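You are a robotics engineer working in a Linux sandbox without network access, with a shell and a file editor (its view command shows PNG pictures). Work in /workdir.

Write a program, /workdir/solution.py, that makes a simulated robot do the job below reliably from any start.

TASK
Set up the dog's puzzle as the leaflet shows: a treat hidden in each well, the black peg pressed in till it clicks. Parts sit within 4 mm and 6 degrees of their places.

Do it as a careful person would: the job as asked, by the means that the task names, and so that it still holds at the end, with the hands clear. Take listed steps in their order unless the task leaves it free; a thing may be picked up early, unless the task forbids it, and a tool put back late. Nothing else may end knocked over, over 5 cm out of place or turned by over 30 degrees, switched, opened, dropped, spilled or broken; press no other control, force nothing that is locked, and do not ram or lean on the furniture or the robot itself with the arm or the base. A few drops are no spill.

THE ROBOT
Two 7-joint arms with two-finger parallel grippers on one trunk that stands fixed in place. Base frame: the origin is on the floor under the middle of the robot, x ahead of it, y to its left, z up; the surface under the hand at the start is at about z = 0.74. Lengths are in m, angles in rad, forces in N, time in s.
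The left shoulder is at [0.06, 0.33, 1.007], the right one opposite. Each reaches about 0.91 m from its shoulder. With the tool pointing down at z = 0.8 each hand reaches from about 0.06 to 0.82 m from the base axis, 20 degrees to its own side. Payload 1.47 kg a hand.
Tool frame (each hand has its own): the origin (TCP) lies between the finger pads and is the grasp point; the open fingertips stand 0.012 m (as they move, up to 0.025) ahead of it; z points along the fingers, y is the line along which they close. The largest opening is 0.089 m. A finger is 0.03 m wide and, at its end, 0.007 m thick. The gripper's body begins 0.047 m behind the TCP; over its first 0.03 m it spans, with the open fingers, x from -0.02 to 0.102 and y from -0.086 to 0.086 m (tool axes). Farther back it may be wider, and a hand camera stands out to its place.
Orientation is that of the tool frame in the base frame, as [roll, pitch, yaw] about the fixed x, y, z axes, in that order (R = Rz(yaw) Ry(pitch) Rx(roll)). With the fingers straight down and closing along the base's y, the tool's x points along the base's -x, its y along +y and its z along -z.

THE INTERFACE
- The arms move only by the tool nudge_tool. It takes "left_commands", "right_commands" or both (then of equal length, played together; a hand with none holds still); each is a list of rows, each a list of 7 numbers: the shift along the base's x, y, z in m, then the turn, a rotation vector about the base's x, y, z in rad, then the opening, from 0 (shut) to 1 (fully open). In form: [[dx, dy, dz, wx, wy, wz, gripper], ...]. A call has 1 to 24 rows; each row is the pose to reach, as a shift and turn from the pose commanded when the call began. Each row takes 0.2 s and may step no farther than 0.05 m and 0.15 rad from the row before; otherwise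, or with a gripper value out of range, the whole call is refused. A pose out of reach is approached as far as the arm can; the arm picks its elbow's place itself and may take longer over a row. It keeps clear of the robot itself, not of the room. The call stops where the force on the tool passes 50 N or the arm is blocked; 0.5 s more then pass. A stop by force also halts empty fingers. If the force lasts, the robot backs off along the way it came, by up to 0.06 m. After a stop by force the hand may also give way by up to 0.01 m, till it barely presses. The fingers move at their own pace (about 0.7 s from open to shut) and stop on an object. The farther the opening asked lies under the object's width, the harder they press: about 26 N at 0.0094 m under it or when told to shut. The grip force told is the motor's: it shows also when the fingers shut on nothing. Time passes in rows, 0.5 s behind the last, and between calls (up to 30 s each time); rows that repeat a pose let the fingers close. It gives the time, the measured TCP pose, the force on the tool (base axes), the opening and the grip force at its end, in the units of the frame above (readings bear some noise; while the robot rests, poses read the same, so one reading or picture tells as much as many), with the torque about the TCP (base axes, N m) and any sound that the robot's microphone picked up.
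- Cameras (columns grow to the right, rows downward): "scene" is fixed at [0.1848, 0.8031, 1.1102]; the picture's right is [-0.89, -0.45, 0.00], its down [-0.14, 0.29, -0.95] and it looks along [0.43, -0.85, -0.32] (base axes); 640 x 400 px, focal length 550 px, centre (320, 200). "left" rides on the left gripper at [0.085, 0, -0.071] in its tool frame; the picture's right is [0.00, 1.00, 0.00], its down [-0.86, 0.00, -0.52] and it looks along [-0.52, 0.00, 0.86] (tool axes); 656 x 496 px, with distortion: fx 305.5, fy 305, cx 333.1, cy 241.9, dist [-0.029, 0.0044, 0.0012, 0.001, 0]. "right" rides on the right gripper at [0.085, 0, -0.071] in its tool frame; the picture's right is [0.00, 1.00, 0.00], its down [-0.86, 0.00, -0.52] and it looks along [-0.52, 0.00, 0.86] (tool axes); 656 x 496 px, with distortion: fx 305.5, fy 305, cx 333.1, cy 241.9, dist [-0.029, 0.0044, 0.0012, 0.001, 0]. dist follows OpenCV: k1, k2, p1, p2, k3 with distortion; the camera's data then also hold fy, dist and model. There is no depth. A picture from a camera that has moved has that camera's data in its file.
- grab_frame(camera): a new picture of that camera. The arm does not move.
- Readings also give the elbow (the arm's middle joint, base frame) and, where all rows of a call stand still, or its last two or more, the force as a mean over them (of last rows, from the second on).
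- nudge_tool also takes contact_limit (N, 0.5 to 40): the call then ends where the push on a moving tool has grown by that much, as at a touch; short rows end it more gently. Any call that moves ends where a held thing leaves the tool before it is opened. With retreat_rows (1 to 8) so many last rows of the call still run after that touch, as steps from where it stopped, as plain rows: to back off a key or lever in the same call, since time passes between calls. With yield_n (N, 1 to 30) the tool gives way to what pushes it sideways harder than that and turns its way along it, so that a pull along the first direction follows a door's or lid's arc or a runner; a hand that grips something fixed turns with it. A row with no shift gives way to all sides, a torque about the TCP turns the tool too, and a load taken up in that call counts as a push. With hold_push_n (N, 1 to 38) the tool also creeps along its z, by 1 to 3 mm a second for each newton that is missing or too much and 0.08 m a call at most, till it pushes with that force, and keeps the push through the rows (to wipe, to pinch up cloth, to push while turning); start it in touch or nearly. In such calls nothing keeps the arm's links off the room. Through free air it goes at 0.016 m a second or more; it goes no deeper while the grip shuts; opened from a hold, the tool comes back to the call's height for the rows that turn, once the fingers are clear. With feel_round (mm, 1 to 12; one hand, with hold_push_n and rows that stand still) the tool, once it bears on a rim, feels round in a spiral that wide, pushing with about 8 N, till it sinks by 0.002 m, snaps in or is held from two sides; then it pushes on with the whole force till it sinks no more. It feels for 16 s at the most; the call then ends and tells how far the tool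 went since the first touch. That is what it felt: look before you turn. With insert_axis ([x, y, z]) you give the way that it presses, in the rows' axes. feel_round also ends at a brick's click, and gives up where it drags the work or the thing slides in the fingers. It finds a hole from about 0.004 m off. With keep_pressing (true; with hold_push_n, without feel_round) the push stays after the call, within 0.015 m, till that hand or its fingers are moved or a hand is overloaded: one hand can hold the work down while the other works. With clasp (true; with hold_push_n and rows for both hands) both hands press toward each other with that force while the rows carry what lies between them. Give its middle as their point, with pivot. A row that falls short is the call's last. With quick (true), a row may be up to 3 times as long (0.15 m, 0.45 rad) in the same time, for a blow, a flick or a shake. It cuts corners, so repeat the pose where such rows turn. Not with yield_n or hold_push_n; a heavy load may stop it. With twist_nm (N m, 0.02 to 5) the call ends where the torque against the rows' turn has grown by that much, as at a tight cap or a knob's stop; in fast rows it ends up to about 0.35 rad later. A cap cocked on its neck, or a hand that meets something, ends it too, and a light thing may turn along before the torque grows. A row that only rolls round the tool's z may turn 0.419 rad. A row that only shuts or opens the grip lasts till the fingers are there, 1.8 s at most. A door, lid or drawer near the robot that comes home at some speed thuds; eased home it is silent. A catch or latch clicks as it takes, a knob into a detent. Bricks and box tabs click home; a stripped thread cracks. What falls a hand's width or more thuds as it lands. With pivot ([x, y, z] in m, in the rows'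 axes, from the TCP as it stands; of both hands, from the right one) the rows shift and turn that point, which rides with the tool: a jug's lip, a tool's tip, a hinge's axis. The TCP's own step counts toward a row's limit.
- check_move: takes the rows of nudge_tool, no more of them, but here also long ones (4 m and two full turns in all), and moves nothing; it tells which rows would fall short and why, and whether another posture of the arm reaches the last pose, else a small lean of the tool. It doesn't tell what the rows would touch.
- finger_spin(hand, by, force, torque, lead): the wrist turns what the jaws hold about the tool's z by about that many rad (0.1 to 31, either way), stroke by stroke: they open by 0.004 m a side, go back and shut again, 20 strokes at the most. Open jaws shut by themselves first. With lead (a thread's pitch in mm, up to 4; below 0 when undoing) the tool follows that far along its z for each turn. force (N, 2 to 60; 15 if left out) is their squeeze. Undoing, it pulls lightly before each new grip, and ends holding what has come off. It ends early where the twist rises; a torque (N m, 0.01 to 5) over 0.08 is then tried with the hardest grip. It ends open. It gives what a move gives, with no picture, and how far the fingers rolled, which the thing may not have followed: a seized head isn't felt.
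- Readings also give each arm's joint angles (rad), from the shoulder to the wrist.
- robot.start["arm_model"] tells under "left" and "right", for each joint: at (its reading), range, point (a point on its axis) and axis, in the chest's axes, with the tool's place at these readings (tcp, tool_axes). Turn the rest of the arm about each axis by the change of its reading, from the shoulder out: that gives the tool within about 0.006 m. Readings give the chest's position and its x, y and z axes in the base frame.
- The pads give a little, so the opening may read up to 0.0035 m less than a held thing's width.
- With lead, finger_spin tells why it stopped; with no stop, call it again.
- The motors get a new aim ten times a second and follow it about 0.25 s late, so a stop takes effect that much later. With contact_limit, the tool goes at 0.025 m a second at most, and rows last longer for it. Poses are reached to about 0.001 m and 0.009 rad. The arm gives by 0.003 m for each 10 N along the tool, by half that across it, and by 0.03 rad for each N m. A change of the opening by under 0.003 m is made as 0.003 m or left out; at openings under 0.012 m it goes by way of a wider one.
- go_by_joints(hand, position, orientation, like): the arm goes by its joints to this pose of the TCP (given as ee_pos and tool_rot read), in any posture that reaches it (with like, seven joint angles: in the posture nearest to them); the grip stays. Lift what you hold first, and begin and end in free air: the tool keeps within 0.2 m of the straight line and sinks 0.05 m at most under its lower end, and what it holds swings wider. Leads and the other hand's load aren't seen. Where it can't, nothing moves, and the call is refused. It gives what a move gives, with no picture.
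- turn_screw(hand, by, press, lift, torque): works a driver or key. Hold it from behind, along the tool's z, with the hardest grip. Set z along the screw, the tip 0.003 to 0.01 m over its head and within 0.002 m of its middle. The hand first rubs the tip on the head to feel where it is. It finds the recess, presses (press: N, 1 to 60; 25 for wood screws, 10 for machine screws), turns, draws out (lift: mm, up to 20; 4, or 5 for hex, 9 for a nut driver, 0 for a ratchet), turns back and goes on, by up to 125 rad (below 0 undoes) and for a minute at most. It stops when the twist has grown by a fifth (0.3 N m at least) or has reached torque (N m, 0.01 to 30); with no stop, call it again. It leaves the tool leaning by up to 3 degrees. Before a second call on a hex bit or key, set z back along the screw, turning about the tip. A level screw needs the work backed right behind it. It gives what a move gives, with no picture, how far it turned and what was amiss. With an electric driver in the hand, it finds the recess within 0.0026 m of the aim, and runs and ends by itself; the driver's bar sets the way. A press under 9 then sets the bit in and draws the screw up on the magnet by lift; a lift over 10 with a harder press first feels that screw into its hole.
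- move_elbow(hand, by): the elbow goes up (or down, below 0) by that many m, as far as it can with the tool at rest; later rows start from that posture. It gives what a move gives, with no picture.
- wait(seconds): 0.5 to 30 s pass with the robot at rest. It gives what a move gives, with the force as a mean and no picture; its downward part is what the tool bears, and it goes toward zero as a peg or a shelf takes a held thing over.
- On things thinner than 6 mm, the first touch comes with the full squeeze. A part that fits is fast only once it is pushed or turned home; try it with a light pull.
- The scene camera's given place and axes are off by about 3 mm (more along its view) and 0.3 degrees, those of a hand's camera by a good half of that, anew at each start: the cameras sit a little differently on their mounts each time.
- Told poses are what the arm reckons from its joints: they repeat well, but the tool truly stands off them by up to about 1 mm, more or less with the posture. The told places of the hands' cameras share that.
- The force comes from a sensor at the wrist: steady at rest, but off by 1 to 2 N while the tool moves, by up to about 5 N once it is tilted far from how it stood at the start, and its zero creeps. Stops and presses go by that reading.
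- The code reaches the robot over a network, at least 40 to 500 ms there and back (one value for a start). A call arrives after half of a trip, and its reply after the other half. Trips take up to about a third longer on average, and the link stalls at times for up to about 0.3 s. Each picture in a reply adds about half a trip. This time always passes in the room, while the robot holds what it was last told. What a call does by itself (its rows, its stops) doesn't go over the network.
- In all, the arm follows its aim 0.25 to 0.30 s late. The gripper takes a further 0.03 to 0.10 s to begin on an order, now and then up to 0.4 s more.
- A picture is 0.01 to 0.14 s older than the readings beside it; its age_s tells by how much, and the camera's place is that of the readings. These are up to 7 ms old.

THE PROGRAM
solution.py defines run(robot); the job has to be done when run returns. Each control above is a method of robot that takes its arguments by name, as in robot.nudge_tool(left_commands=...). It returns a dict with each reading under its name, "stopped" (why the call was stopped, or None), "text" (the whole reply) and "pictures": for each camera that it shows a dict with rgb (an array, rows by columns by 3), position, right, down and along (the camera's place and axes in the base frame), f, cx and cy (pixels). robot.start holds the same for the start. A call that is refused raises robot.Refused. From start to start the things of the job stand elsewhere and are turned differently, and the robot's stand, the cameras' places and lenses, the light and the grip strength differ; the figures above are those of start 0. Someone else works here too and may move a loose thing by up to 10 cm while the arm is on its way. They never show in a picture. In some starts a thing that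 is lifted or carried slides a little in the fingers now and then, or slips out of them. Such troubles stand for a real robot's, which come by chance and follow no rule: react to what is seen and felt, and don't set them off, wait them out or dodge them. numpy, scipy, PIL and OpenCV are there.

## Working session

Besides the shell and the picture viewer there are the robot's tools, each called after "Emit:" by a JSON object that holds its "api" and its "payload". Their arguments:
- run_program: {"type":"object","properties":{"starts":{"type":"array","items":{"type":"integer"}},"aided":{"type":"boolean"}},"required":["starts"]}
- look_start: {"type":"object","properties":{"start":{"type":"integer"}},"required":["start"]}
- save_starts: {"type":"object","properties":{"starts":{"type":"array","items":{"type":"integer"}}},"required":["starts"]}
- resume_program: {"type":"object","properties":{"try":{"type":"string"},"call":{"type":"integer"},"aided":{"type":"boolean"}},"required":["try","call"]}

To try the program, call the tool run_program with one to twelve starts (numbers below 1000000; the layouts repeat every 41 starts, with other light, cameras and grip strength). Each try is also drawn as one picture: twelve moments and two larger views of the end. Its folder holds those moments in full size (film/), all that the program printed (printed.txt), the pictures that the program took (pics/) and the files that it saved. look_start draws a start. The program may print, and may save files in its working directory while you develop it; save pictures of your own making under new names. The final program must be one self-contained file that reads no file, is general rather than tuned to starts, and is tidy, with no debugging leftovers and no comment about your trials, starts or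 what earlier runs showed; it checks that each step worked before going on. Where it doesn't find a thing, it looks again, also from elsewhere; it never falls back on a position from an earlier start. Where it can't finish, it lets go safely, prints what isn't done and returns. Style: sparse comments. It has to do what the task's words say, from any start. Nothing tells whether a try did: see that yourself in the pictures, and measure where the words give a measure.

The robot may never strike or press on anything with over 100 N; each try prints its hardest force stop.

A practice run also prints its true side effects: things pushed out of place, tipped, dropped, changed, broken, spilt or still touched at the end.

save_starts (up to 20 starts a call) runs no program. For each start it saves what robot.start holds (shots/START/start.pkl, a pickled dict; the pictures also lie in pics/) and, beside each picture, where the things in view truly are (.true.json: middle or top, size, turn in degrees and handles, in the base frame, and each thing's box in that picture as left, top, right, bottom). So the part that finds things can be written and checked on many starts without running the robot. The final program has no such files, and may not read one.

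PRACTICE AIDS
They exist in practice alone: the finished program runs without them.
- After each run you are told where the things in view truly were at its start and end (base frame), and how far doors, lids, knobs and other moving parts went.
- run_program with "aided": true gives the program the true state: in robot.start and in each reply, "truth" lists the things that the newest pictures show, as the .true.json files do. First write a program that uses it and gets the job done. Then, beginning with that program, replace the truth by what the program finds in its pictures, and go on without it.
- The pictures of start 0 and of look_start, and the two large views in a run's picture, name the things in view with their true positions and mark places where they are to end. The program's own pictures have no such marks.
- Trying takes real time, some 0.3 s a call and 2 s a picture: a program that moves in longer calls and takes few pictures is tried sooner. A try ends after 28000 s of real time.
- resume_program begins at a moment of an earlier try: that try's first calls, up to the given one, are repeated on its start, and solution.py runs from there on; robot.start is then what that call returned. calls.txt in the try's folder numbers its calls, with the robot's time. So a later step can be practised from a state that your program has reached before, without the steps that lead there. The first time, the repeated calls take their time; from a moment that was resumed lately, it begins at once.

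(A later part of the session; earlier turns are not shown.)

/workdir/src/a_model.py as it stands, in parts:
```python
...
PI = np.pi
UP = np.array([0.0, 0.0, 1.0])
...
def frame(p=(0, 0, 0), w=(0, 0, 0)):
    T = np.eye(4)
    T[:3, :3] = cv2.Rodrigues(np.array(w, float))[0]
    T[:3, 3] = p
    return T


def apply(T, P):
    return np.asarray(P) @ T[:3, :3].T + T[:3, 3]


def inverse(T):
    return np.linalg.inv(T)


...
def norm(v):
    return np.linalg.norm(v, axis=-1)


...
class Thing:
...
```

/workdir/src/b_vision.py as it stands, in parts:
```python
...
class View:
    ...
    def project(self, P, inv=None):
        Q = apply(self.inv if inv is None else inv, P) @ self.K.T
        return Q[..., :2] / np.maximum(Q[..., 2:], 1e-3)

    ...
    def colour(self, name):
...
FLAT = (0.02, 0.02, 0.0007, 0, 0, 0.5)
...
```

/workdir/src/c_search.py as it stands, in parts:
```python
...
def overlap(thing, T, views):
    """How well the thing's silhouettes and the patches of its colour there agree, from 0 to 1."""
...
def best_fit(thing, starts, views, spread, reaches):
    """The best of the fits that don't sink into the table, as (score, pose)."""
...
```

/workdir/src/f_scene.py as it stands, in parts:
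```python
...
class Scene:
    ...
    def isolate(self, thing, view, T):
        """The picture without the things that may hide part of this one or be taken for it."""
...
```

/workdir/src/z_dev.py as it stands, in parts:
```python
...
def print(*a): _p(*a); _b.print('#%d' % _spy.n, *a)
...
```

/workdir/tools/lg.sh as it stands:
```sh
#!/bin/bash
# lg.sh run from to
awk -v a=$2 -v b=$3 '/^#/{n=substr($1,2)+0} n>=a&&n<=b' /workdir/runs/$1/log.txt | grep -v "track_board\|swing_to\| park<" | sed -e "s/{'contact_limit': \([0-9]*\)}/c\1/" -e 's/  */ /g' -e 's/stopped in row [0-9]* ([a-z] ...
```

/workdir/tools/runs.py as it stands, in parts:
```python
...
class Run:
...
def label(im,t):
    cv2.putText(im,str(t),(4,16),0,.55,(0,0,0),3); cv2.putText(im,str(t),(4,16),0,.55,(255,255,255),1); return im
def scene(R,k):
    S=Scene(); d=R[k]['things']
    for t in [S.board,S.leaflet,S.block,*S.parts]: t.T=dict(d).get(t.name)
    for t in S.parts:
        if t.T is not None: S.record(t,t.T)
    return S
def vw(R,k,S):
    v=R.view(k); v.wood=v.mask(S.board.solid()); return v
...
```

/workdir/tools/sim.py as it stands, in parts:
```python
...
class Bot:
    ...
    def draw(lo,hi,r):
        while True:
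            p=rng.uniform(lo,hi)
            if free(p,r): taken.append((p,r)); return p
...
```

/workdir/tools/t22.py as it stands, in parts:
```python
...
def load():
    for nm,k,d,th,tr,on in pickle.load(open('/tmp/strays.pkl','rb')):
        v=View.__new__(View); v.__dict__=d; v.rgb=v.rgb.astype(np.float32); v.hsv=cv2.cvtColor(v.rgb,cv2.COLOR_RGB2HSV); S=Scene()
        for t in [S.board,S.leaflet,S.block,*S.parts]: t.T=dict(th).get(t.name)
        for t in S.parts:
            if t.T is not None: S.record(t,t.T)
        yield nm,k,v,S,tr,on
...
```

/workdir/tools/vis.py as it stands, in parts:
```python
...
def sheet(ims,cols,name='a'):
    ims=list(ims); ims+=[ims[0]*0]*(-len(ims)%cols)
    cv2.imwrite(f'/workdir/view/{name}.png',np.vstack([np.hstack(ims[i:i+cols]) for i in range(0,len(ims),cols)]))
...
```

Emit:
{"api": "run_program", "payload": {"starts": [41,42,44,46,47,49,50,52], "aided": true}}

```text
start 41: the program ran to its end; ended at 569 s after 273 calls; force stops 0; side effects: none; picture: runs/018_start41/film.png
truly, at the start (base frame, m): puzzle board middle [0.549, -0.071, 0.763], turned 94.0 degrees; dog treat middle [0.597, 0.268, 0.752], turned -93.0 degrees; dog treat middle [0.606, 0.224, 0.752], turned -86.0 degrees; dog treat middle [0.615, 0.18, 0.752], turned -79.0 degrees; dog treat middle [0.642, 0.278, 0.752], turned -72.0 degrees; dog treat middle [0.651, 0.234, 0.752], turned -65.0 degrees; dog treat middle [0.66, 0.189, 0.752], turned -58.0 degrees; blue lid middle [0.527, 0.372, 0.759], turned 87.0 degrees; red lid middle [0.87, 0.225, 0.759], turned 50.0 degrees; yellow lid middle [0.447, 0.288, 0.759], turned -166.0 degrees; orange slider middle [0.604, -0.293, 0.757], turned -94.0 degrees; purple slider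 middle [0.747, -0.179, 0.757], turned 176.0 degrees; green slider middle [0.42, -0.401, 0.757], turned 81.0 degrees; locking peg middle [0.56, -0.482, 0.75], turned -106.0 degrees; treat dish middle [0.628, 0.229, 0.746], turned -78.0 degrees; peg block middle [0.707, -0.323, 0.749], turned -90.0 degrees
truly, at the end (base frame, m): puzzle board middle [0.549, -0.071, 0.763], turned 94.0 degrees; blue lid middle [0.592, 0.028, 0.784], turned 47.0 degrees; red lid middle [0.605, -0.163, 0.784], turned -21.0 degrees; yellow lid middle [0.599, -0.068, 0.784], turned 163.0 degrees; orange slider middle [0.509, -0.133, 0.789], turned -86.0 degrees; purple slider middle [0.505, -0.083, 0.789], turned 94.0 degrees; green slider middle [0.512, -0.184, 0.789], turned 94.0 degrees; locking peg middle [0.501, -0.047, 0.773], turned -172.0 degrees; treat dish middle [0.628, 0.229, 0.746], turned -78.0 degrees
#273 The puzzle is set up.
#273 real 1196 cpu 48

start 42: the program ran to its end; ended at 502 s after 273 calls; force stops 0; side effects: none; picture: runs/018_start42/film.png
truly, at the start (base frame, m): puzzle board middle [0.462, -0.026, 0.763], turned -14.0 degrees; dog treat middle [0.639, 0.329, 0.752], turned -121.0 degrees; dog treat middle [0.627, 0.286, 0.752], turned -114.0 degrees; dog treat middle [0.615, 0.243, 0.752], turned -107.0 degrees; dog treat middle [0.683, 0.317, 0.752], turned -100.0 degrees; dog treat middle [0.671, 0.274, 0.752], turned -93.0 degrees; dog treat middle [0.659, 0.23, 0.752], turned -86.0 degrees; blue lid middle [0.73, 0.489, 0.759], turned -78.0 degrees; red lid middle [0.746, 0.073, 0.759], turned -103.0 degrees; yellow lid middle [0.473, 0.407, 0.759], turned -117.0 degrees; orange slider middle [0.452, -0.227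, 0.757], turned -164.0 degrees; purple slider middle [0.839, -0.399, 0.757], turned -138.0 degrees; green slider middle [0.549, -0.463, 0.757], turned -74.0 degrees; locking peg middle [0.554, -0.395, 0.75], turned -121.0 degrees; treat dish middle [0.649, 0.28, 0.746], turned -106.0 degrees; peg block middle [0.707, -0.273, 0.749], turned -90.0 degrees
truly, at the end (base frame, m): puzzle board middle [0.462, -0.026, 0.763], turned -14.0 degrees; blue lid middle [0.542, -0.097, 0.784], turned -139.0 degrees; red lid middle [0.358, -0.051, 0.784], turned -144.0 degrees; yellow lid middle [0.45, -0.075, 0.784], turned -178.0 degrees; orange slider middle [0.416, 0.032, 0.789], turned 166.0 degrees; purple slider middle [0.465, 0.021, 0.789], turned -14.0 degrees; green slider middle [0.367, 0.045, 0.789], turned -14.0 degrees; locking peg middle [0.5, 0.011, 0.773], turned -18.0 degrees; treat dish middle [0.649, 0.28, 0.746], turned -106.0 degrees
#177 Trying again: the treat is not where it was
#273 The puzzle is set up.
#273 real 1075 cpu 41

start 44: the program ran to its end; ended at 615 s after 295 calls; force stops 0; side effects: none; picture: runs/018_start44/film.png
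truly, at the start (base frame, m): puzzle board middle [0.549, -0.063, 0.763], turned -111.0 degrees; dog treat middle [0.694, 0.265, 0.752], turned -103.0 degrees; dog treat middle [0.695, 0.22, 0.752], turned -96.0 degrees; dog treat middle [0.697, 0.175, 0.752], turned -89.0 degrees; dog treat middle [0.74, 0.267, 0.752], turned -82.0 degrees; dog treat middle [0.741, 0.222, 0.752], turned -75.0 degrees; dog treat middle [0.743, 0.177, 0.752], turned -68.0 degrees; blue lid middle [0.533, 0.224, 0.759], turned 75.0 degrees; red lid middle [0.724, 0.367, 0.759], turned 114.0 degrees; yellow lid middle [0.764, 0.053, 0.759], turned 47.0 degrees; orange slider middle [0.737, -0.058, 0.757], turned 10.0 degrees; purple slider middle [0.535, -0.552, 0.757], turned -4.0 degrees; green slider middle [0.52, -0.325, 0.757], turned 74.0 degrees; locking peg middle [0.765, -0.242, 0.75], turned -38.0 degrees; peg block middle [0.707, -0.323, 0.749], turned -90.0 degrees; treat dish middle [0.718, 0.221, 0.746], turned -88.0 degrees
truly, at the end (base frame, m): puzzle board middle [0.548, -0.063, 0.763], turned -111.0 degrees; blue lid middle [0.468, -0.134, 0.784], turned 41.0 degrees; red lid middle [0.535, 0.044, 0.784], turned 84.0 degrees; yellow lid middle [0.502, -0.046, 0.784], turned 55.0 degrees; orange slider middle [0.612, -0.023, 0.789], turned 69.0 degrees; purple slider middle [0.594, -0.071, 0.789], turned 69.0 degrees; green slider middle [0.631, 0.024, 0.789], turned 69.0 degrees; locking peg middle [0.58, -0.105, 0.773], turned -46.0 degrees
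#295 The puzzle is set up.
#295 real 1473 cpu 46

start 46: the program ran to its end; ended at 560 s after 280 calls; force stops 0; side effects: none; picture: runs/018_start46/film.png
truly, at the start (base frame, m): puzzle board middle [0.45, -0.145, 0.763], turned -84.0 degrees; dog treat middle [0.67, 0.256, 0.752], turned -100.0 degrees; dog treat middle [0.674, 0.211, 0.752], turned -93.0 degrees; dog treat middle [0.678, 0.167, 0.752], turned -86.0 degrees; dog treat middle [0.716, 0.26, 0.752], turned -79.0 degrees; dog treat middle [0.72, 0.216, 0.752], turned -72.0 degrees; dog treat middle [0.724, 0.171, 0.752], turned -65.0 degrees; blue lid middle [0.701, 0.381, 0.759], turned -40.0 degrees; red lid middle [0.589, 0.185, 0.759], turned 34.0 degrees; yellow lid middle [0.476, 0.262, 0.759], turned 104.0 degrees; orange slider middle [0.436, -0.397, 0.757], turned -132.0 degrees; purple slider middle [0.603, -0.427, 0.757], turned 96.0 degrees; green slider middle [0.862, -0.321, 0.757], turned -112.0 degrees; locking peg middle [0.782, -0.342, 0.75], turned -15.0 degrees; treat dish middle [0.697, 0.213, 0.746], turned -85.0 degrees
truly, at the end (base frame, m): puzzle board middle [0.449, -0.144, 0.763], turned -85.0 degrees; blue lid middle [0.408, -0.244, 0.784], turned -106.0 degrees; red lid middle [0.39, -0.055, 0.784], turned -1.0 degrees; yellow lid middle [0.399, -0.149, 0.784], turned 71.0 degrees; orange slider middle [0.488, -0.082, 0.789], turned -84.0 degrees; purple slider middle [0.492, -0.132, 0.789], turned 95.0 degrees; green slider middle [0.483, -0.031, 0.789], turned 96.0 degrees; locking peg middle [0.496, -0.168, 0.773], turned -85.0 degrees; peg block middle [0.707, -0.323, 0.749], turned -90.0 degrees
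#74 Trying again: the green slider is not where it was
#159 Trying again: the peg has shifted
#162 Trying again: the peg has shifted
#280 The puzzle is set up.
#280 real 1372 cpu 51

start 47: the program ran to its end; ended at 561 s after 293 calls; force stops 0; side effects: none; picture: runs/018_start47/film.png
truly, at the start (base frame, m): puzzle board middle [0.622, -0.052, 0.763], turned 106.0 degrees; dog treat middle [0.686, 0.298, 0.752], turned -122.0 degrees; dog treat middle [0.673, 0.254, 0.752], turned -115.0 degrees; dog treat middle [0.66, 0.211, 0.752], turned -108.0 degrees; dog treat middle [0.73, 0.284, 0.752], turned -101.0 degrees; dog treat middle [0.717, 0.241, 0.752], turned -94.0 degrees; dog treat middle [0.704, 0.198, 0.752], turned -87.0 degrees; blue lid middle [0.541, 0.21, 0.759], turned -56.0 degrees; red lid middle [0.503, 0.375, 0.759], turned -171.0 degrees; yellow lid middle [0.824, 0.36, 0.759], turned -173.0 degrees; orange slider middle [0.574, -0.442, 0.757], turned -133.0 degrees; purple slider middle [0.712, -0.43, 0.757], turned 72.0 degrees; green slider middle [0.606, -0.315, 0.757], turned -120.0 degrees; locking peg middle [0.803, -0.276, 0.75], turned -35.0 degrees; peg block middle [0.707, -0.323, 0.749], turned -90.0 degrees; cup lid middle [0.597, 0.807, 0.747], turned -90.0 degrees
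truly, at the end (base frame, m): puzzle board middle [0.622, -0.052, 0.763], turned 106.0 degrees; blue lid middle [0.643, 0.053, 0.784], turned -72.0 degrees; red lid middle [0.696, -0.13, 0.784], turned -121.0 degrees; yellow lid middle [0.67, -0.039, 0.784], turned 157.0 degrees; orange slider middle [0.595, -0.122, 0.789], turned -74.0 degrees; purple slider middle [0.58, -0.073, 0.789], turned 106.0 degrees; green slider middle [0.609, -0.17, 0.789], turned -74.0 degrees; locking peg middle [0.57, -0.038, 0.773], turned 177.0 degrees; peg block middle [0.707, -0.323, 0.749], turned -90.0 degrees
#63 Trying again: the treat is not where it was
#293 The puzzle is set up.
#293 real 1262 cpu 53

start 49: the program ran to its end; ended at 583 s after 273 calls; force stops 0; side effects: none; picture: runs/018_start49/film.png
truly, at the start (base frame, m): puzzle board middle [0.583, -0.029, 0.763], turned 90.0 degrees; dog treat middle [0.686, 0.343, 0.752], turned -91.0 degrees; dog treat middle [0.697, 0.299, 0.752], turned -84.0 degrees; dog treat middle [0.708, 0.256, 0.752], turned -77.0 degrees; dog treat middle [0.73, 0.354, 0.752], turned -70.0 degrees; dog treat middle [0.741, 0.31, 0.752], turned -63.0 degrees; dog treat middle [0.752, 0.267, 0.752], turned -56.0 degrees; blue lid middle [0.563, 0.233, 0.759], turned -31.0 degrees; red lid middle [0.783, 0.163, 0.759], turned -34.0 degrees; yellow lid middle [0.676, 0.462, 0.759], turned -50.0 degrees; orange slider middle [0.703, -0.488, 0.757], turned 84.0 degrees; purple slider middle [0.606, -0.395, 0.757], turned 2.0 degrees; green slider middle [0.418, -0.274, 0.757], turned -143.0 degrees; locking peg middle [0.763, -0.006, 0.75], turned 97.0 degrees; peg block middle [0.707, -0.273, 0.749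], turned -90.0 degrees
truly, at the end (base frame, m): puzzle board middle [0.583, -0.029, 0.763], turned 90.0 degrees; blue lid middle [0.634, 0.067, 0.784], turned -40.0 degrees; red lid middle [0.633, -0.124, 0.784], turned -60.0 degrees; yellow lid middle [0.633, -0.028, 0.784], turned -90.0 degrees; orange slider middle [0.537, -0.087, 0.789], turned 90.0 degrees; purple slider middle [0.537, -0.036, 0.789], turned 90.0 degrees; green slider middle [0.537, -0.138, 0.789], turned -90.0 degrees; locking peg middle [0.538, -0.001, 0.773], turned 93.0 degrees
#273 The puzzle is set up.
#273 real 1262 cpu 48

start 50: the program ran to its end; ended at 616 s after 301 calls; force stops 0; side effects: none; picture: runs/018_start50/film.png
truly, at the start (base frame, m): puzzle board middle [0.554, -0.05, 0.763], turned -100.0 degrees; dog treat middle [0.711, 0.278, 0.752], turned -109.0 degrees; dog treat middle [0.708, 0.233, 0.752], turned -102.0 degrees; dog treat middle [0.705, 0.188, 0.752], turned -95.0 degrees; dog treat middle [0.757, 0.275, 0.752], turned -88.0 degrees; dog treat middle [0.754, 0.23, 0.752], turned -81.0 degrees; dog treat middle [0.751, 0.185, 0.752], turned -74.0 degrees; blue lid middle [0.623, 0.34, 0.759], turned -164.0 degrees; red lid middle [0.747, 0.096, 0.759], turned -133.0 degrees; yellow lid middle [0.5, 0.225, 0.759], turned -147.0 degrees; orange slider middle [0.406, -0.354, 0.757], turned -24.0 degrees; purple slider middle [0.747, -0.149, 0.757], turned 68.0 degrees; green slider middle [0.588, -0.44, 0.757], turned 120.0 degrees; locking peg middle [0.761, -0.397, 0.75], turned -74.0 degrees; treat dish middle [0.731, 0.231, 0.746], turned -94.0 degrees
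truly, at the end (base frame, m): puzzle board middle [0.554, -0.049, 0.763], turned -100.0 degrees; blue lid middle [0.488, -0.133, 0.784], turned 147.0 degrees; red lid middle [0.522, 0.053, 0.784], turned -149.0 degrees; yellow lid middle [0.505, -0.04, 0.784], turned 180.0 degrees; orange slider middle [0.609, 0.002, 0.789], turned 80.0 degrees; purple slider middle [0.6, -0.048, 0.789], turned 79.0 degrees; green slider middle [0.618, 0.052, 0.789], turned 80.0 degrees; locking peg middle [0.593, -0.084, 0.773], turned -32.0 degrees; peg block middle [0.707, -0.323, 0.749], turned -90.0 degrees
#103 Trying again: the green slider is not where it was
#301 The puzzle is set up.
#301 real 1311 cpu 56

start 52: the program ran to its end; ended at 549 s after 266 calls; force stops 0; side effects: none; picture: runs/018_start52/film.png
truly, at the start (base frame, m): puzzle board middle [0.496, -0.056, 0.763], turned -135.0 degrees; dog treat middle [0.547, 0.275, 0.752], turned -73.0 degrees; dog treat middle [0.57, 0.236, 0.752], turned -66.0 degrees; dog treat middle [0.594, 0.198, 0.752], turned -59.0 degrees; dog treat middle [0.586, 0.299, 0.752], turned -52.0 degrees; dog treat middle [0.609, 0.26, 0.752], turned -45.0 degrees; dog treat middle [0.633, 0.222, 0.752], turned -38.0 degrees; blue lid middle [0.752, 0.253, 0.759], turned -105.0 degrees; red lid middle [0.775, 0.381, 0.759], turned 78.0 degrees; yellow lid middle [0.746, 0.098, 0.759], turned 3.0 degrees; orange slider middle [0.53, -0.492, 0.757], turned -25.0 degrees; purple slider middle [0.454, -0.331, 0.757], turned -156.0 degrees; green slider middle [0.831, -0.347, 0.757], turned 112.0 degrees; locking peg middle [0.728, -0.128, 0.75], turned 24.0 degrees; treat dish middle [0.59, 0.248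, 0.746], turned -58.0 degrees; peg block middle [0.707, -0.323, 0.749], turned -90.0 degrees
truly, at the end (base frame, m): puzzle board middle [0.496, -0.056, 0.763], turned -135.0 degrees; blue lid middle [0.394, -0.087, 0.784], turned -150.0 degrees; red lid middle [0.529, 0.046, 0.784], turned 43.0 degrees; yellow lid middle [0.461, -0.02, 0.784], turned -16.0 degrees; orange slider middle [0.57, -0.046, 0.789], turned 45.0 degrees; purple slider middle [0.534, -0.081, 0.789], turned -135.0 degrees; green slider middle [0.606, -0.01, 0.789], turned -135.0 degrees; locking peg middle [0.508, -0.107, 0.773], turned -123.0 degrees; treat dish middle [0.59, 0.248, 0.746], turned -58.0 degrees; peg block middle [0.707, -0.323, 0.749], turned -90.0 degrees
#266 The puzzle is set up.
#266 real 1179 cpu 36
```

```bash
cd /workdir && tools/lg.sh 018_start42 172 192 230; echo ------; tools/lg.sh 018_start47 58 76 230; echo -----; tools/lg.sh 018_start46 155 172 230
```

```text
#172 t327 l press<lock c3 [500.8 11.3 831.1] F [-0.6, 0.3, 1.4] op 0.0/22 {'stopped': 'the force on the tool changed by as much as was asked'} [ 0.61 0.41 0.01 1.92 -0.01 0.81 0.63]
#173 t329 l press<lock {'hold_push_n': 14, 'insert_axis': [0, 0, -1], 'yield_n': 2} [502.2 10.4 828.9] F [-0.2, 0.5, 9.9] op 0.0/22 
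#174 t331 l press<lock {'hold_push_n': 26, 'insert_axis': [0, 0, -1], 'yield_n': 2} [502.6 10. 822.9] F [-2.3, 1.5, 25.8] op 0.0/22 {'heard': 'snap'} [0.6 0.43 0.02 1.91 0.01 0.8 0.62]
#175 t333 l rise<press [497.4 13.5 864.4] F [-0.5, 0.0, 0.0] op 0.0/23 
 count_treats ['green', 'orange', 'purple'] 3
 plan left treat cost 0.79 [0.67 0.27 0.78 1.53 0. 0. ]
#176 t337 l take<bring [671.4 275.3 826.8] F [-0.4, -0.1, -0.1] op 30.0/0 
#177 LOOK 38 left take<bring
 sight False [0.00] treat [671.4 274.48 752.08] yaw -2.2 lean 0.0 | err [-11.6 -42.52 0.08] yaw -100.0 tilt 0
Trying again: the treat is not where it was
#178 t338 l rise<back_off [672. 275.4 859.9] F [-0.2, 0.0, 0.2] op 30.0/0 
#179 t341 l view_of<count_treats [628. 255.6 911.7] F [0.0, -0.2, 0.1] op 88.8/0 
#180 LOOK 39 left view_of<count_treats
 count_treats ['green', 'orange', 'purple'] 3
#181 t346 l view_of<examine [634.1 228.6 862.1] F [-0.4, -0.1, 0.2] op 88.8/0 
#182 LOOK 40 left view_of<examine
#183 t349 l view_of<examine [604.2 255.3 861.2] F [-0.3, 0.1, 0.2] op 88.8/0 
#184 LOOK 41 left view_of<examine
#185 t353 l view_of<examine [639.6 273.3 861.4] F [-0.4, 0.2, 0.2] op 88.8/0 
#186 LOOK 42 left view_of<examine
 examine True [0.91] treat [630.93 252.18 751.73] yaw -0.2 lean 0.0 | err [-0.07 1.18 -0.27] yaw -90.0 tilt 0
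 plan left treat cost 0.65 [ 0.63 0.25 0.78 -0. 0. 0. ]
#187 t357 l take<bring [630.3 251.7 825.9] F [-0.3, -0.4, 0.7] op 30.4/0 
#188 LOOK 43 left take<bring
 sight True [0.92] treat [630.69 251.69 751.84] yaw -0.6 lean 0.0 | err [-0.31 0.69 -0.16] yaw -90.0 tilt 0
#189 t358 l take<bring [630.8 251.7 798. ] F [-0.5, 0.0, 0.2] op 30.4/0 
#190 t360 l take<bring c4 [630.6 251.7 776.6] F [-0.4, 0.0, 0.3] op 30.4/0 
#191 t362 l grip<take [630.9 251.9 776.7] F [-0.4, -0.1, 0.3] op 16.0/9 
#192 t364 l bring<fill c8 [631.1 251.8 807.3] F [-0.6, -0.1, 0.1] op 16.0/9 
------
#58 t118 l grip<release [ 594.9 -121.5 808.2] F [0.4, -0.2, 0.3] op 23.6/0 
#59 t120 l rise<release [ 594.8 -121.8 868.4] F [0.0, -0.6, -0.2] op 23.6/0 
#60 t122 l view_of<check_well [ 547.3 -111.8 843.9] F [0.1, -0.1, 0.9] op 88.4/0 
#61 LOOK 18 left view_of<check_well
 holds_treat True orange <0.50>
 count_treats ['green', 'orange'] 4
 plan left treat cost 1.71 [ 0.72 0.24 0.78 -0.07 0. 0. ]
#62 t126 l take<bring [716.8 240.7 826.5] F [0.4, -0.4, -0.1] op 30.4/0 
#63 LOOK 19 left take<bring
 sight False [0.00] treat [716.82 240.65 752.07] yaw -4.1 lean 0.0 | err [-13.18 -43.35 0.07] yaw -101.0 tilt 0
Trying again: the treat is not where it was
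#64 t128 l rise<back_off [716.7 240.4 860.4] F [0.2, -0.4, 0.1] op 30.4/0 
#65 t129 l view_of<count_treats [669.8 247.2 912.1] F [-0.1, -0.3, 1.1] op 88.8/0 
#66 LOOK 20 left view_of<count_treats
 count_treats ['green', 'orange'] 4
#67 t134 l view_of<examine [672.9 187.7 861.5] F [0.3, -0.4, 0.0] op 88.8/0 
#68 LOOK 21 left view_of<examine
#69 t137 l view_of<examine [644.6 215.6 860.8] F [0.2, -0.3, 0.4] op 88.8/0 
#70 LOOK 22 left view_of<examine
#71 t141 l view_of<examine [681.5 232.2 861.5] F [0.2, -0.3, -0.4] op 88.8/0 
#72 LOOK 23 left view_of<examine
 examine True [0.86] treat [670.8 210.82 751.23] yaw 87.9 lean 0.0 | err [-0.2 -1.18 -0.77] yaw -93.0 tilt 0
 plan left treat cost 1.04 [0.67 0.21 0.78 1.53 0. 0. ]
#73 t145 l take<bring [670.5 210.9 825.2] F [0.3, -0.5, 0.0] op 29.6/0 
#74 LOOK 24 left take<bring
 sight True [0.94] treat [671.21 210.75 751.24] yaw 87.1 lean 0.0 | err [ 0.21 -1.25 -0.76] yaw -93.0 tilt 0
#75 t147 l take<bring [671.3 211.3 797.8] F [0.5, -0.4, 0.2] op 29.6/0 
#76 t149 l take<bring c4 [671.4 210.1 775.9] F [0.3, -0.4, -0.2] op 29.6/0 
-----
#155 t293 r rise<release [ 494. -131.1 874.2] F [0.4, 0.3, 0.2] op 27.9/0 
#156 t296 r view_of<shift [470.4 -88.2 850.8] F [0.0, 0.4, 0.9] op 88.7/0 
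#157 LOOK 36 right view_of<shift
 sight True [0.97] purple slider [ 493.7 -131.93 789.11] yaw -84.5 lean 0.0 | err [0.7 1.07 0.11] yaw 96.0 tilt 0
 plan right peg cost 4.47 [ 0.77 -0.37 0.77 1.15 0.74 0. ]
#158 t302 r take<bring [ 771. -366.7 819.8] F [0.2, 0.1, 0.2] op 38.1/0 [-0.53 1.01 0.48 1.21 0.42 0.92 -1.69]
#159 LOOK 37 right take<bring
 sight True [0.39] peg [ 786.77 -343.55 749.38] yaw 65.9 lean 82.5 | err [ 4.77 -1.55 -0.62] yaw -15.0 tilt 82
Trying again: the peg has shifted
#160 t304 r rise<back_off [ 770.9 -366.8 860.8] F [0.2, 0.0, 0.3] op 38.1/0 [-0.53 0.94 0.48 1.2 0.42 0.96 -1.65]
 plan None peg cost inf None
 stages [ 3.47 3.6 3.73 4.58 4.82 5.01 5.12 5.21 5.46 6.62 10.59]
 plan right peg cost 5.47 [ 0.79 -0.33 0.77 1.13 0. -0.14]
#161 t318 r take<bring [ 791.4 -325.5 817.9] F [0.3, 0.4, 0.5] op 38.1/0 
#162 LOOK 38 right take<bring
 sight True [0.76] peg [ 781.48 -342.18 748.85] yaw -113.2 lean 82.5 | err [-0.52 -0.18 -1.15] yaw -15.0 tilt 82
Trying again: the peg has shifted
#163 t320 r rise<back_off [ 791.3 -325.2 860.6] F [0.2, 0.2, 0.9] op 38.1/0 
 plan right peg cost 3.72 [ 0.77 -0.36 0.77 1.17 0.5 0. ]
#164 t323 r take<bring [ 773.4 -361. 822.2] F [-0.2, 0.1, 0.5] op 38.1/0 
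#165 LOOK 39 right take<bring
 sight True [0.56] peg [ 781.39 -341.72 748.38] yaw -113.1 lean 82.5 | err [-0.61 0.28 -1.62] yaw -15.0 tilt 82
#166 t324 r take<bring [ 772.9 -361.3 794.3] F [0.7, -0.1, 0.1] op 38.1/0 
#167 t326 r take<bring c4 [ 772.7 -361.2 771.5] F [0.1, 0.1, 0.2] op 38.1/0 
#168 t328 r grip<take [ 772.8 -361.2 771.9] F [0.1, 0.0, 0.6] op 23.5/28 
#169 t330 r bring<lock c8 [ 773.1 -361.4 802.3] F [0.2, 0.0, 0.1] op 23.5/28 
#170 LOOK 40 right bring<lock
 sight_load (0.87) grip [-7.58 0.01 19.19] axis [-0.81 0. -0.59] peg [ 781.57 -341.75 779.4 ] yaw -113.1 lean 82.7 | err [-0.43 0.25 -0.6 ] yaw -16.0 tilt 82
#171 t336 r hover<set_down [ 512.4 -180.4 849.6] F [-0.5, -0.8, 0.4] op 23.5/28 
#172 LOOK 41 right hover<set_down
 sight_load (0.91) grip [-7.62 0.13 19.3 ] axis [-0.81 0. -0.59] peg [ 496.84 -167.59 825.49] yaw 140.0 lean 0.2 | err [-1.16 0.41 -0.51] yaw -85.0 tilt 1
```

```bash
cd /workdir && cat tools/show.py | head -40; python tools/show.py 3 2 520 018_start46 37 38 39
```

```text
from runs import *
cols=int(sys.argv[1]); zoom=float(sys.argv[2]); size=int(sys.argv[3]); ims=[]
for a in sys.argv[4:]:
    if '_' in a: R=Run(a); continue
    v=R.view(int(a)); ims.append(label(draw(v,[],((333,275 if zoom>1 else 248),248/zoom),size,False),R.dir[-10:]+' '+a))
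sheet(ims,cols)
```

View /workdir/view/a.png

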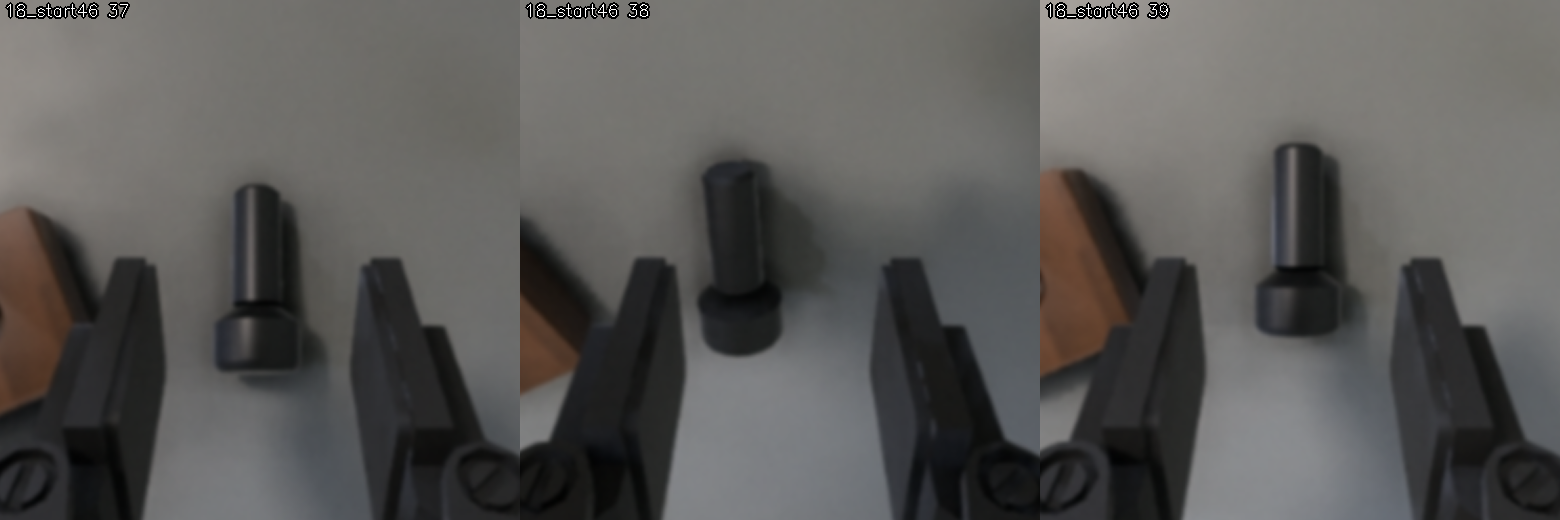

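```bash
cd /workdir && cat tools/runs.py tools/ed.py; ls tools runs | head -120
```

```text
from vis import *
import pickle
class Run:
    def __init__(s,name):
        s.dir='/workdir/runs/'+name; s.L=pickle.load(open(s.dir+'/looks.pkl','rb'))
        s.files=[f[:-4] for f in sorted(glob.glob(s.dir+'/pics/*.png'),key=lambda f:int(os.path.basename(f).split('_')[0])) if '/000_' not in f]
    def __getitem__(s,k): return s.L[k-1]
    def view(s,k,mount=None):
        l=s[k]; return View(cam.load(s.files[k-1]),l['tool'],l['opening'],l['mount'] if mount is None else mount,l['grey'])
    def thing(s,k,name):
        kind={'board':'board','peg':'peg','treat':'treat','peg block':'block'}.get(name,name.split()[-1])
        t=Thing(name,kind,{'board':'timber','peg':'black','treat':'brown','block':'brown'}.get(kind,name.split()[0])); t.T=dict(s[k]['things'])[name]; return t
    def truth(s,k,name):
        name={'board':'puzzle board','treat':'dog treat','peg':'locking peg'}.get(name,name)
        return [t for t in s[k]['truth'] if t['name']==name]
def label(im,t):
    cv2.putText(im,str(t),(4,16),0,.55,(0,0,0),3); cv2.putText(im,str(t),(4,16),0,.55,(255,255,255),1); return im
def scene(R,k):
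    S=Scene(); d=R[k]['things']
    for t in [S.board,S.leaflet,S.block,*S.parts]: t.T=dict(d).get(t.name)
    for t in S.parts:
        if t.T is not None: S.record(t,t.T)
    return S
def vw(R,k,S):
    v=R.view(k); v.wood=v.mask(S.board.solid()); return v
def err(R,k,t):
    u=R.truth(k,t.name)
    if t.T is None or not u: return None
    u=min(u,key=lambda u:norm(t.centre-u['centre']))
    return '%s lean %.1f true %s'%((t.centre-u['centre'])*1000, np.degrees(lean(t.T)), u['tilt'])
def sub(path, old, new, count=1):
    path='/workdir/src/'+path
    s=open(path).read(); assert old in s, (path, old[:60]); open(path,'w').write(s.replace(old,new,count))
runs:
002_start1
003_start0
004_start0
005_start0
006_start0
007_start0
007_start1
007_start2
008_start2
009_start2
010_start2
011_start0
011_start1
011_start2
011_start3
012_start0
013_start1
013_start10
013_start4
013_start5
013_start6
013_start7
013_start8
013_start9
014_start1
014_start10
014_start11
014_start4
014_start5
014_start6
014_start8
014_start9
015_start12
015_start13
015_start14
015_start15
015_start16
015_start17
015_start18
015_start19
016_start2
017_start12
017_start18
017_start19
017_start4
017_start45
017_start7
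018_start41
018_start42
018_start44
018_start46
018_start47
018_start49
018_start50
018_start52

tools:
base.py
build.sh
caltest.py
cam.py
dims.py
ed.py
kin.py
lay.py
lg.sh
pegset.py
plantest.py
pv.py
runs.py
shapefit.py
show.py
sim.py
spottest.py
strayset.py
t1.py
t10.py
t11.py
t12.py
t13.py
t14.py
t15.py
t16.py
t17.py
t18.py
t19.py
t2.py
t20.py
t21.py
t22.py
t23.py
t24.py
t3.py
t4.py
t5.py
t6.py
t7.py
t8.py
t9.py
vis.py
wellset.py
why.py
```

```bash
cd /workdir && cat tools/vis.py; cat tools/pegset.py | head -60; grep -h "sight .* peg" runs/01[3-8]_*/log.txt | awk '{print $2,$3}' | sort | tr '\n' ' '; echo; grep -h " peg \[" runs/01[78]_*/log.txt | grep -v "sight\|peg_in" | cut -c1-140
```

```text
import sys,json,glob,os
sys.path.insert(0,'/workdir/tools')
import cam
exec(compile(''.join(open(f).read() for f in sorted(glob.glob('/workdir/src/[a-y]_*.py'))),'/workdir/solution.py','exec'))
NOM=np.eye(4); NOM[:3,:3]=np.array([[0,1,0],[-.856,0,-.517],[-.517,0,.856]]).T; NOM[:3,3]=[0.0847,0,-0.0702]
def view(path,opening=.0888,grey=None,mount=np.zeros(6)):
    p=cam.load(path); T=frame(p['position']); T[:3,:3]=np.array([p['right'],p['down'],p['along']]).T
    return View(p,T@inverse(NOM),opening,mount,grey)
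def draw(v,items=(),crop=None,size=400,hand=True):
    im=np.clip(v.rgb[:,:,::-1]*125,0,255).astype(np.uint8); M=np.array([[1.,0,0],[0,1,0]])
    if crop is not None:
        c,h=crop; s=size/(2*h); M=np.array([[s,0,size/2-s*c[0]],[0,s,size/2-s*c[1]]]); im=cv2.warpAffine(im,M,(size,size),flags=cv2.INTER_CUBIC)
    im=np.ascontiguousarray(im)
    if hand:
        for k in cv2.findContours(v.hidden.astype(np.uint8),cv2.RETR_LIST,1)[0]: cv2.polylines(im,[(k[:,0]*M[0,0]+M[:,2]).astype(np.int32)],True,(0,160,255),1)
    for th,T in items:
        for c,sd,ps in th.outlines:
            P,n=v.outline([apply(T,p) for p in ps],.0007)
            for u in v.project(P)*M[0,0]+M[:,2]:
                if 0<=u[0]<im.shape[1]-1 and 0<=u[1]<im.shape[0]-1: im[int(u[1]+.5),int(u[0]+.5)]=(255,255,255)
    return im
def sheet(ims,cols,name='a'):
    ims=list(ims); ims+=[ims[0]*0]*(-len(ims)%cols)
    cv2.imwrite(f'/workdir/view/{name}.png',np.vstack([np.hstack(ims[i:i+cols]) for i in range(0,len(ims),cols)]))
np.set_printoptions(precision=2,suppress=True,linewidth=200)
"""Static peg episodes with true poses -> /workdir/view/pegset.pkl"""
from runs import *
out=[]
for d in sorted(glob.glob('/workdir/runs/01[3-9]_*')):
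    name=os.path.basename(d); R=Run(name); eps={}
    for k,l in enumerate(R.L,1):
        u=R.truth(k,'peg')
        if not u or l['load']=='peg' or dict(l['things']).get('board') is None: continue
        u=u[0]
        if u['tilt']<3 and u['centre'][2]<.775: continue
        key=next((q for q in eps if norm(np.array(q[:3])-u['centre'])<.0015 and abs(q[3]-u['tilt'])<2),(*u['centre'],u['tilt']))
        eps.setdefault(key,[]).append(k)
    for key,ks in eps.items():
        c=np.array(key[:3]); peg=Thing('peg','peg','black'); good=[]
        for k in ks:
            l=R[k]; T=l['tool']@NOM; q=apply(inverse(T),c)
            if q[2]>.03 and abs(q[0]/q[2])<.95 and -.7<q[1]/q[2]<.45 and norm(q)<.42: good.append((norm(q),k))
        if not good: continue
        V=[]
        for _,k in sorted(good)[:3]:
            S=scene(R,k); V.append(vw(R,k,S))
        def pose(h): 
            T=leaning(h,np.radians(key[3]) if abs(key[3]-82)>1 else PEG_LEAN); T[:3,3]=c-T[:3,:3]@peg.middle; return T
        def sc(h): return sum(overlap(peg,pose(h),v) for v in V)
        h=max(np.radians(np.arange(0,360,10)),key=sc); h=max(h+np.radians(np.arange(-6,7,2)),key=sc)
        out.append(dict(run=name,ks=[k for _,k in sorted(good)],T=pose(h),tilt=key[3]))
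pickle.dump(out,open('/workdir/view/pegset.pkl','wb')); print(len(out),sum(len(e['ks']) for e in out))
False [0.21] False [0.23] False [0.31] False [0.33] False [0.33] True [0.34] True [0.39] True [0.39] True [0.41] True [0.43] True [0.43] True [0.44] True [0.46] True [0.47] True [0.48] True [0.49] True [0.49] True [0.50] True [0.50] True [0.51] True [0.51] True [0.51] True [0.52] True [0.52] True [0.53] True [0.54] True [0.54] True [0.55] True [0.55] True [0.56] True [0.56] True [0.57] True [0.57] True [0.58] True [0.58] True [0.59] True [0.60] True [0.60] True [0.60] True [0.60] True [0.60] True [0.61] True [0.61] True [0.61] True [0.61] True [0.61] True [0.62] True [0.62] True [0.62] True [0.63] True [0.63] True [0.64] True [0.64] True [0.66] True [0.67] True [0.67] True [0.67] True [0.67] True [0.69] True [0.70] True [0.70] True [0.70] True [0.71] True [0.72] True [0.72] True [0.73] True [0.73] True [0.76] True [0.79] True [0.80] True [0.88] 
      0.80 peg [ 483.85 -466.95  749.72] yaw 100.5 lean 82.5 | err [-1.15 -0.95 -0.28] yaw -12.0 tilt 82
      0.86 peg [ 702.17 -207.61  749.71] yaw -59.5 lean 82.5 | err [-0.83  0.39 -0.29] yaw 44.0 tilt 83
      0.81 peg [ 602.67 -184.4   749.75] yaw -96.5 lean 82.5 | err [-2.33 -0.4  -0.25] yaw 7.0 tilt 83
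      0.70 peg [759.94 -98.61 749.87] yaw 151.2 lean 82.5 | err [-1.06 -3.61 -0.13] yaw -111.0 tilt 82
      0.85 peg [759.9  -95.79 749.73] yaw 151.1 lean 82.5 | err [-1.1  -0.79 -0.27] yaw -111.0 tilt 82
      0.48 peg [ 441.15 -239.84  749.77] yaw 2.7 lean 82.5 | err [-1.85 -0.84 -0.23] yaw -176.0 tilt 82
      0.76 peg [ 560.47 -482.08  749.69] yaw -1.9 lean 82.5 | err [ 0.47 -0.08 -0.31] yaw -106.0 tilt 83
      0.71 peg [ 555.08 -393.74  749.74] yaw 123.3 lean 82.5 | err [ 1.08  1.26 -0.26] yaw -121.0 tilt 82
      0.79 peg [ 765.9  -243.4   749.77] yaw 64.6 lean 82.5 | err [ 0.9  -1.4  -0.23] yaw -38.0 tilt 82
      0.75 peg [ 781.53 -343.19  749.77] yaw -113.9 lean 82.5 | err [-0.47 -1.19 -0.23] yaw -15.0 tilt 82
      0.55 peg [ 802.15 -277.46  749.87] yaw 71.5 lean 82.5 | err [-0.85 -1.46 -0.13] yaw -35.0 tilt 83
      0.48 peg [768.89 -15.25 750.  ] yaw -24.0 lean 82.5 | err [ 5.89 -9.25 -0.  ] yaw 97.0 tilt 82
      0.40 peg [ 766.22 -398.06  749.92] yaw -148.8 lean 82.5 | err [ 5.22 -1.06 -0.08] yaw -74.0 tilt 83
      0.83 peg [ 728.62 -126.39  749.75] yaw -158.8 lean 82.5 | err [ 0.62  1.61 -0.25] yaw 24.0 tilt 82
```

```bash
cd /workdir && python tools/pegset.py && cat > tools/t25.py <<'EOF'
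"""close views of the lying peg: scores of the right and of the flipped fit"""
from runs import *
eps=pickle.load(open('/workdir/view/pegset.pkl','rb'))
rows=[]; ims=[]
for e in eps:
    if abs(e['tilt']-82)>2 or e['T'][2,3]>.76: continue
    R=Run(e['run'])
    for k in e['ks']:
        if not R[k]['chain'].startswith('take'): continue
        c=apply(e['T'],Thing('peg','peg','black').middle)
        if norm(R[k]['tool'][:3,3]-c)>.1: continue
        S=scene(R,k); v=vw(R,k,S); peg=S.peg; about=frame(c); v=S.isolate(peg,v,e['T'])
        out=[]
        for by in (0,PI):
            s,T=best_fit(peg,[frame((.002,-.002,0))@about@frame(w=UP*(by+.05))@inverse(about)@e['T']],[v],FLAT,(12,8,5,3,3))
            out+=[s,overlap(peg,T,[v])]
            if by==0: er=norm((apply(T,peg.middle)-c)[:2])*1000; T0=T
        rows.append((*out,er)); 
        if out[0]-out[2]<.2 or out[0]<.45:
            print(e['run'],k,np.array(rows[-1]))
            a=draw(v,[(peg,T0)],(v.project(c),80),240,False); v2=copy.copy(v); v2.rgb=np.dstack([v.colour('black')*2]*3)
            ims+=[label(a,e['run'][1:]+' %d'%k),draw(v2,[],(v.project(c),80),240,False)]
r=np.array(rows); print(len(r),'right',np.percentile(r[:,0],[0,10,50]),'flipped',np.percentile(r[:,2],[50,90,100]),'margin',np.percentile(r[:,0]-r[:,2],[0,10,50]),'err',np.percentile(r[:,4],[50,90,100]))
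if ims: sheet(ims[:24],6)
EOF
cd tools && python t25.py
```

```text
Traceback (most recent call last):
  File "/workdir/tools/pegset.py", line 25, in <module>
    h=max(np.radians(np.arange(0,360,10)),key=sc); h=max(h+np.radians(np.arange(-6,7,2)),key=sc)
  File "/workdir/tools/pegset.py", line 24, in sc
    def sc(h): return sum(overlap(peg,pose(h),v) for v in V)
                      ~~~^^^^^^^^^^^^^^^^^^^^^^^^^^^^^^^^^^^
  File "/workdir/tools/pegset.py", line 24, in <genexpr>
    def sc(h): return sum(overlap(peg,pose(h),v) for v in V)
                          ~~~~~~~^^^^^^^^^^^^^^^
  File "/workdir/solution.py", line 464, in overlap
    for view in views:
                ^^^^^
TypeError: 'View' object is not iterable
python3.13: can't open file '/workdir/tools/t25.py': [Errno 2] No such file or directory
```

View /workdir/view/a.png

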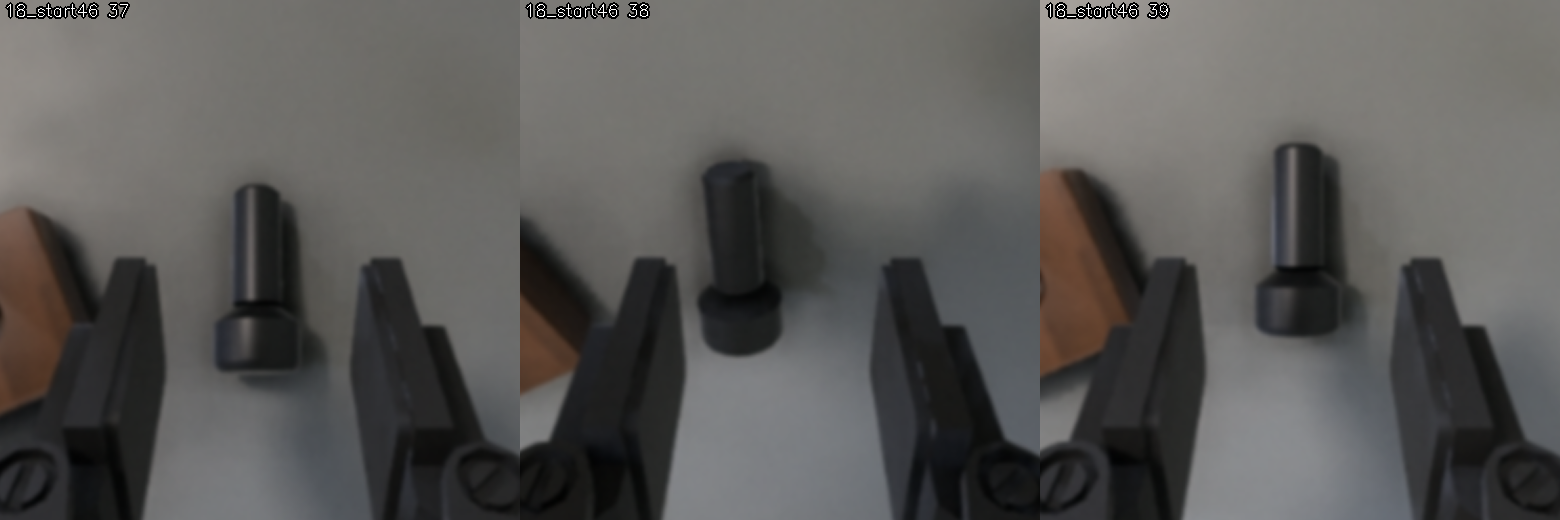

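```bash
cd /workdir && sed -i 's/overlap(peg,pose(h),v) for/overlap(peg,pose(h),[v]) for/; s/01\[3-9\]_\*/0[12][0-9]_*/' tools/pegset.py && sed -i "s/    name=os.path.basename(d); R=Run(name); eps={}/    name=os.path.basename(d)\n    if name<'013' or not os.path.exists(d+'\/looks.pkl'): continue\n    R=Run(name); eps={}/" tools/pegset.py && cat > tools/t25.py <<'EOF'
"""close views of the lying peg: scores of the right and of the flipped fit"""
from runs import *
eps=pickle.load(open('/workdir/view/pegset.pkl','rb'))
rows=[]; ims=[]
for e in eps:
    if abs(e['tilt']-82)>2 or e['T'][2,3]>.76: continue
    R=Run(e['run'])
    for k in e['ks']:
        if not R[k]['chain'].startswith('take'): continue
        c=apply(e['T'],Thing('peg','peg','black').middle)
        if norm(R[k]['tool'][:3,3]-c)>.1: continue
        S=scene(R,k); v=vw(R,k,S); peg=S.peg; about=frame(c); v=S.isolate(peg,v,e['T'])
        out=[]
        for by in (0,PI):
            s,T=best_fit(peg,[frame((.002,-.002,0))@about@frame(w=UP*(by+.05))@inverse(about)@e['T']],[v],FLAT,(12,8,5,3,3))
            out+=[s,overlap(peg,T,[v])]
            if by==0: er=norm((apply(T,peg.middle)-c)[:2])*1000; T0=T
        rows.append((*out,er)); 
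        if out[0]-out[2]<.2 or out[0]<.45:
            print(e['run'],k,np.array(rows[-1]))
            a=draw(v,[(peg,T0)],(v.project(c),80),240,False); v2=copy.copy(v); v2.rgb=np.dstack([v.colour('black')*2]*3)
            ims+=[label(a,e['run'][1:]+' %d'%k),draw(v2,[],(v.project(c),80),240,False)]
r=np.array(rows); print(len(r),'right',np.percentile(r[:,0],[0,10,50]),'flipped',np.percentile(r[:,2],[50,90,100]),'margin',np.percentile(r[:,0]-r[:,2],[0,10,50]),'err',np.percentile(r[:,4],[50,90,100]))
if ims: sheet(ims[:24],6)
EOF
cd tools && python pegset.py && python t25.py
```

```text
99 583
013_start7 65 [0.43 0.72 0.18 0.53 0.87]
014_start5 33 [0.55 0.66 0.38 0.65 0.69]
017_start45 37 [0.38 0.68 0.24 0.62 0.6 ]
018_start46 39 [0.33 0.73 0.39 0.67 2.49]
018_start46 37 [0.29 0.7  0.37 0.66 4.37]
69 right [0.29 0.5  0.65] flipped [0.21 0.27 0.39] margin [-0.08  0.28  0.44] err [0.84 2.04 4.37]
```

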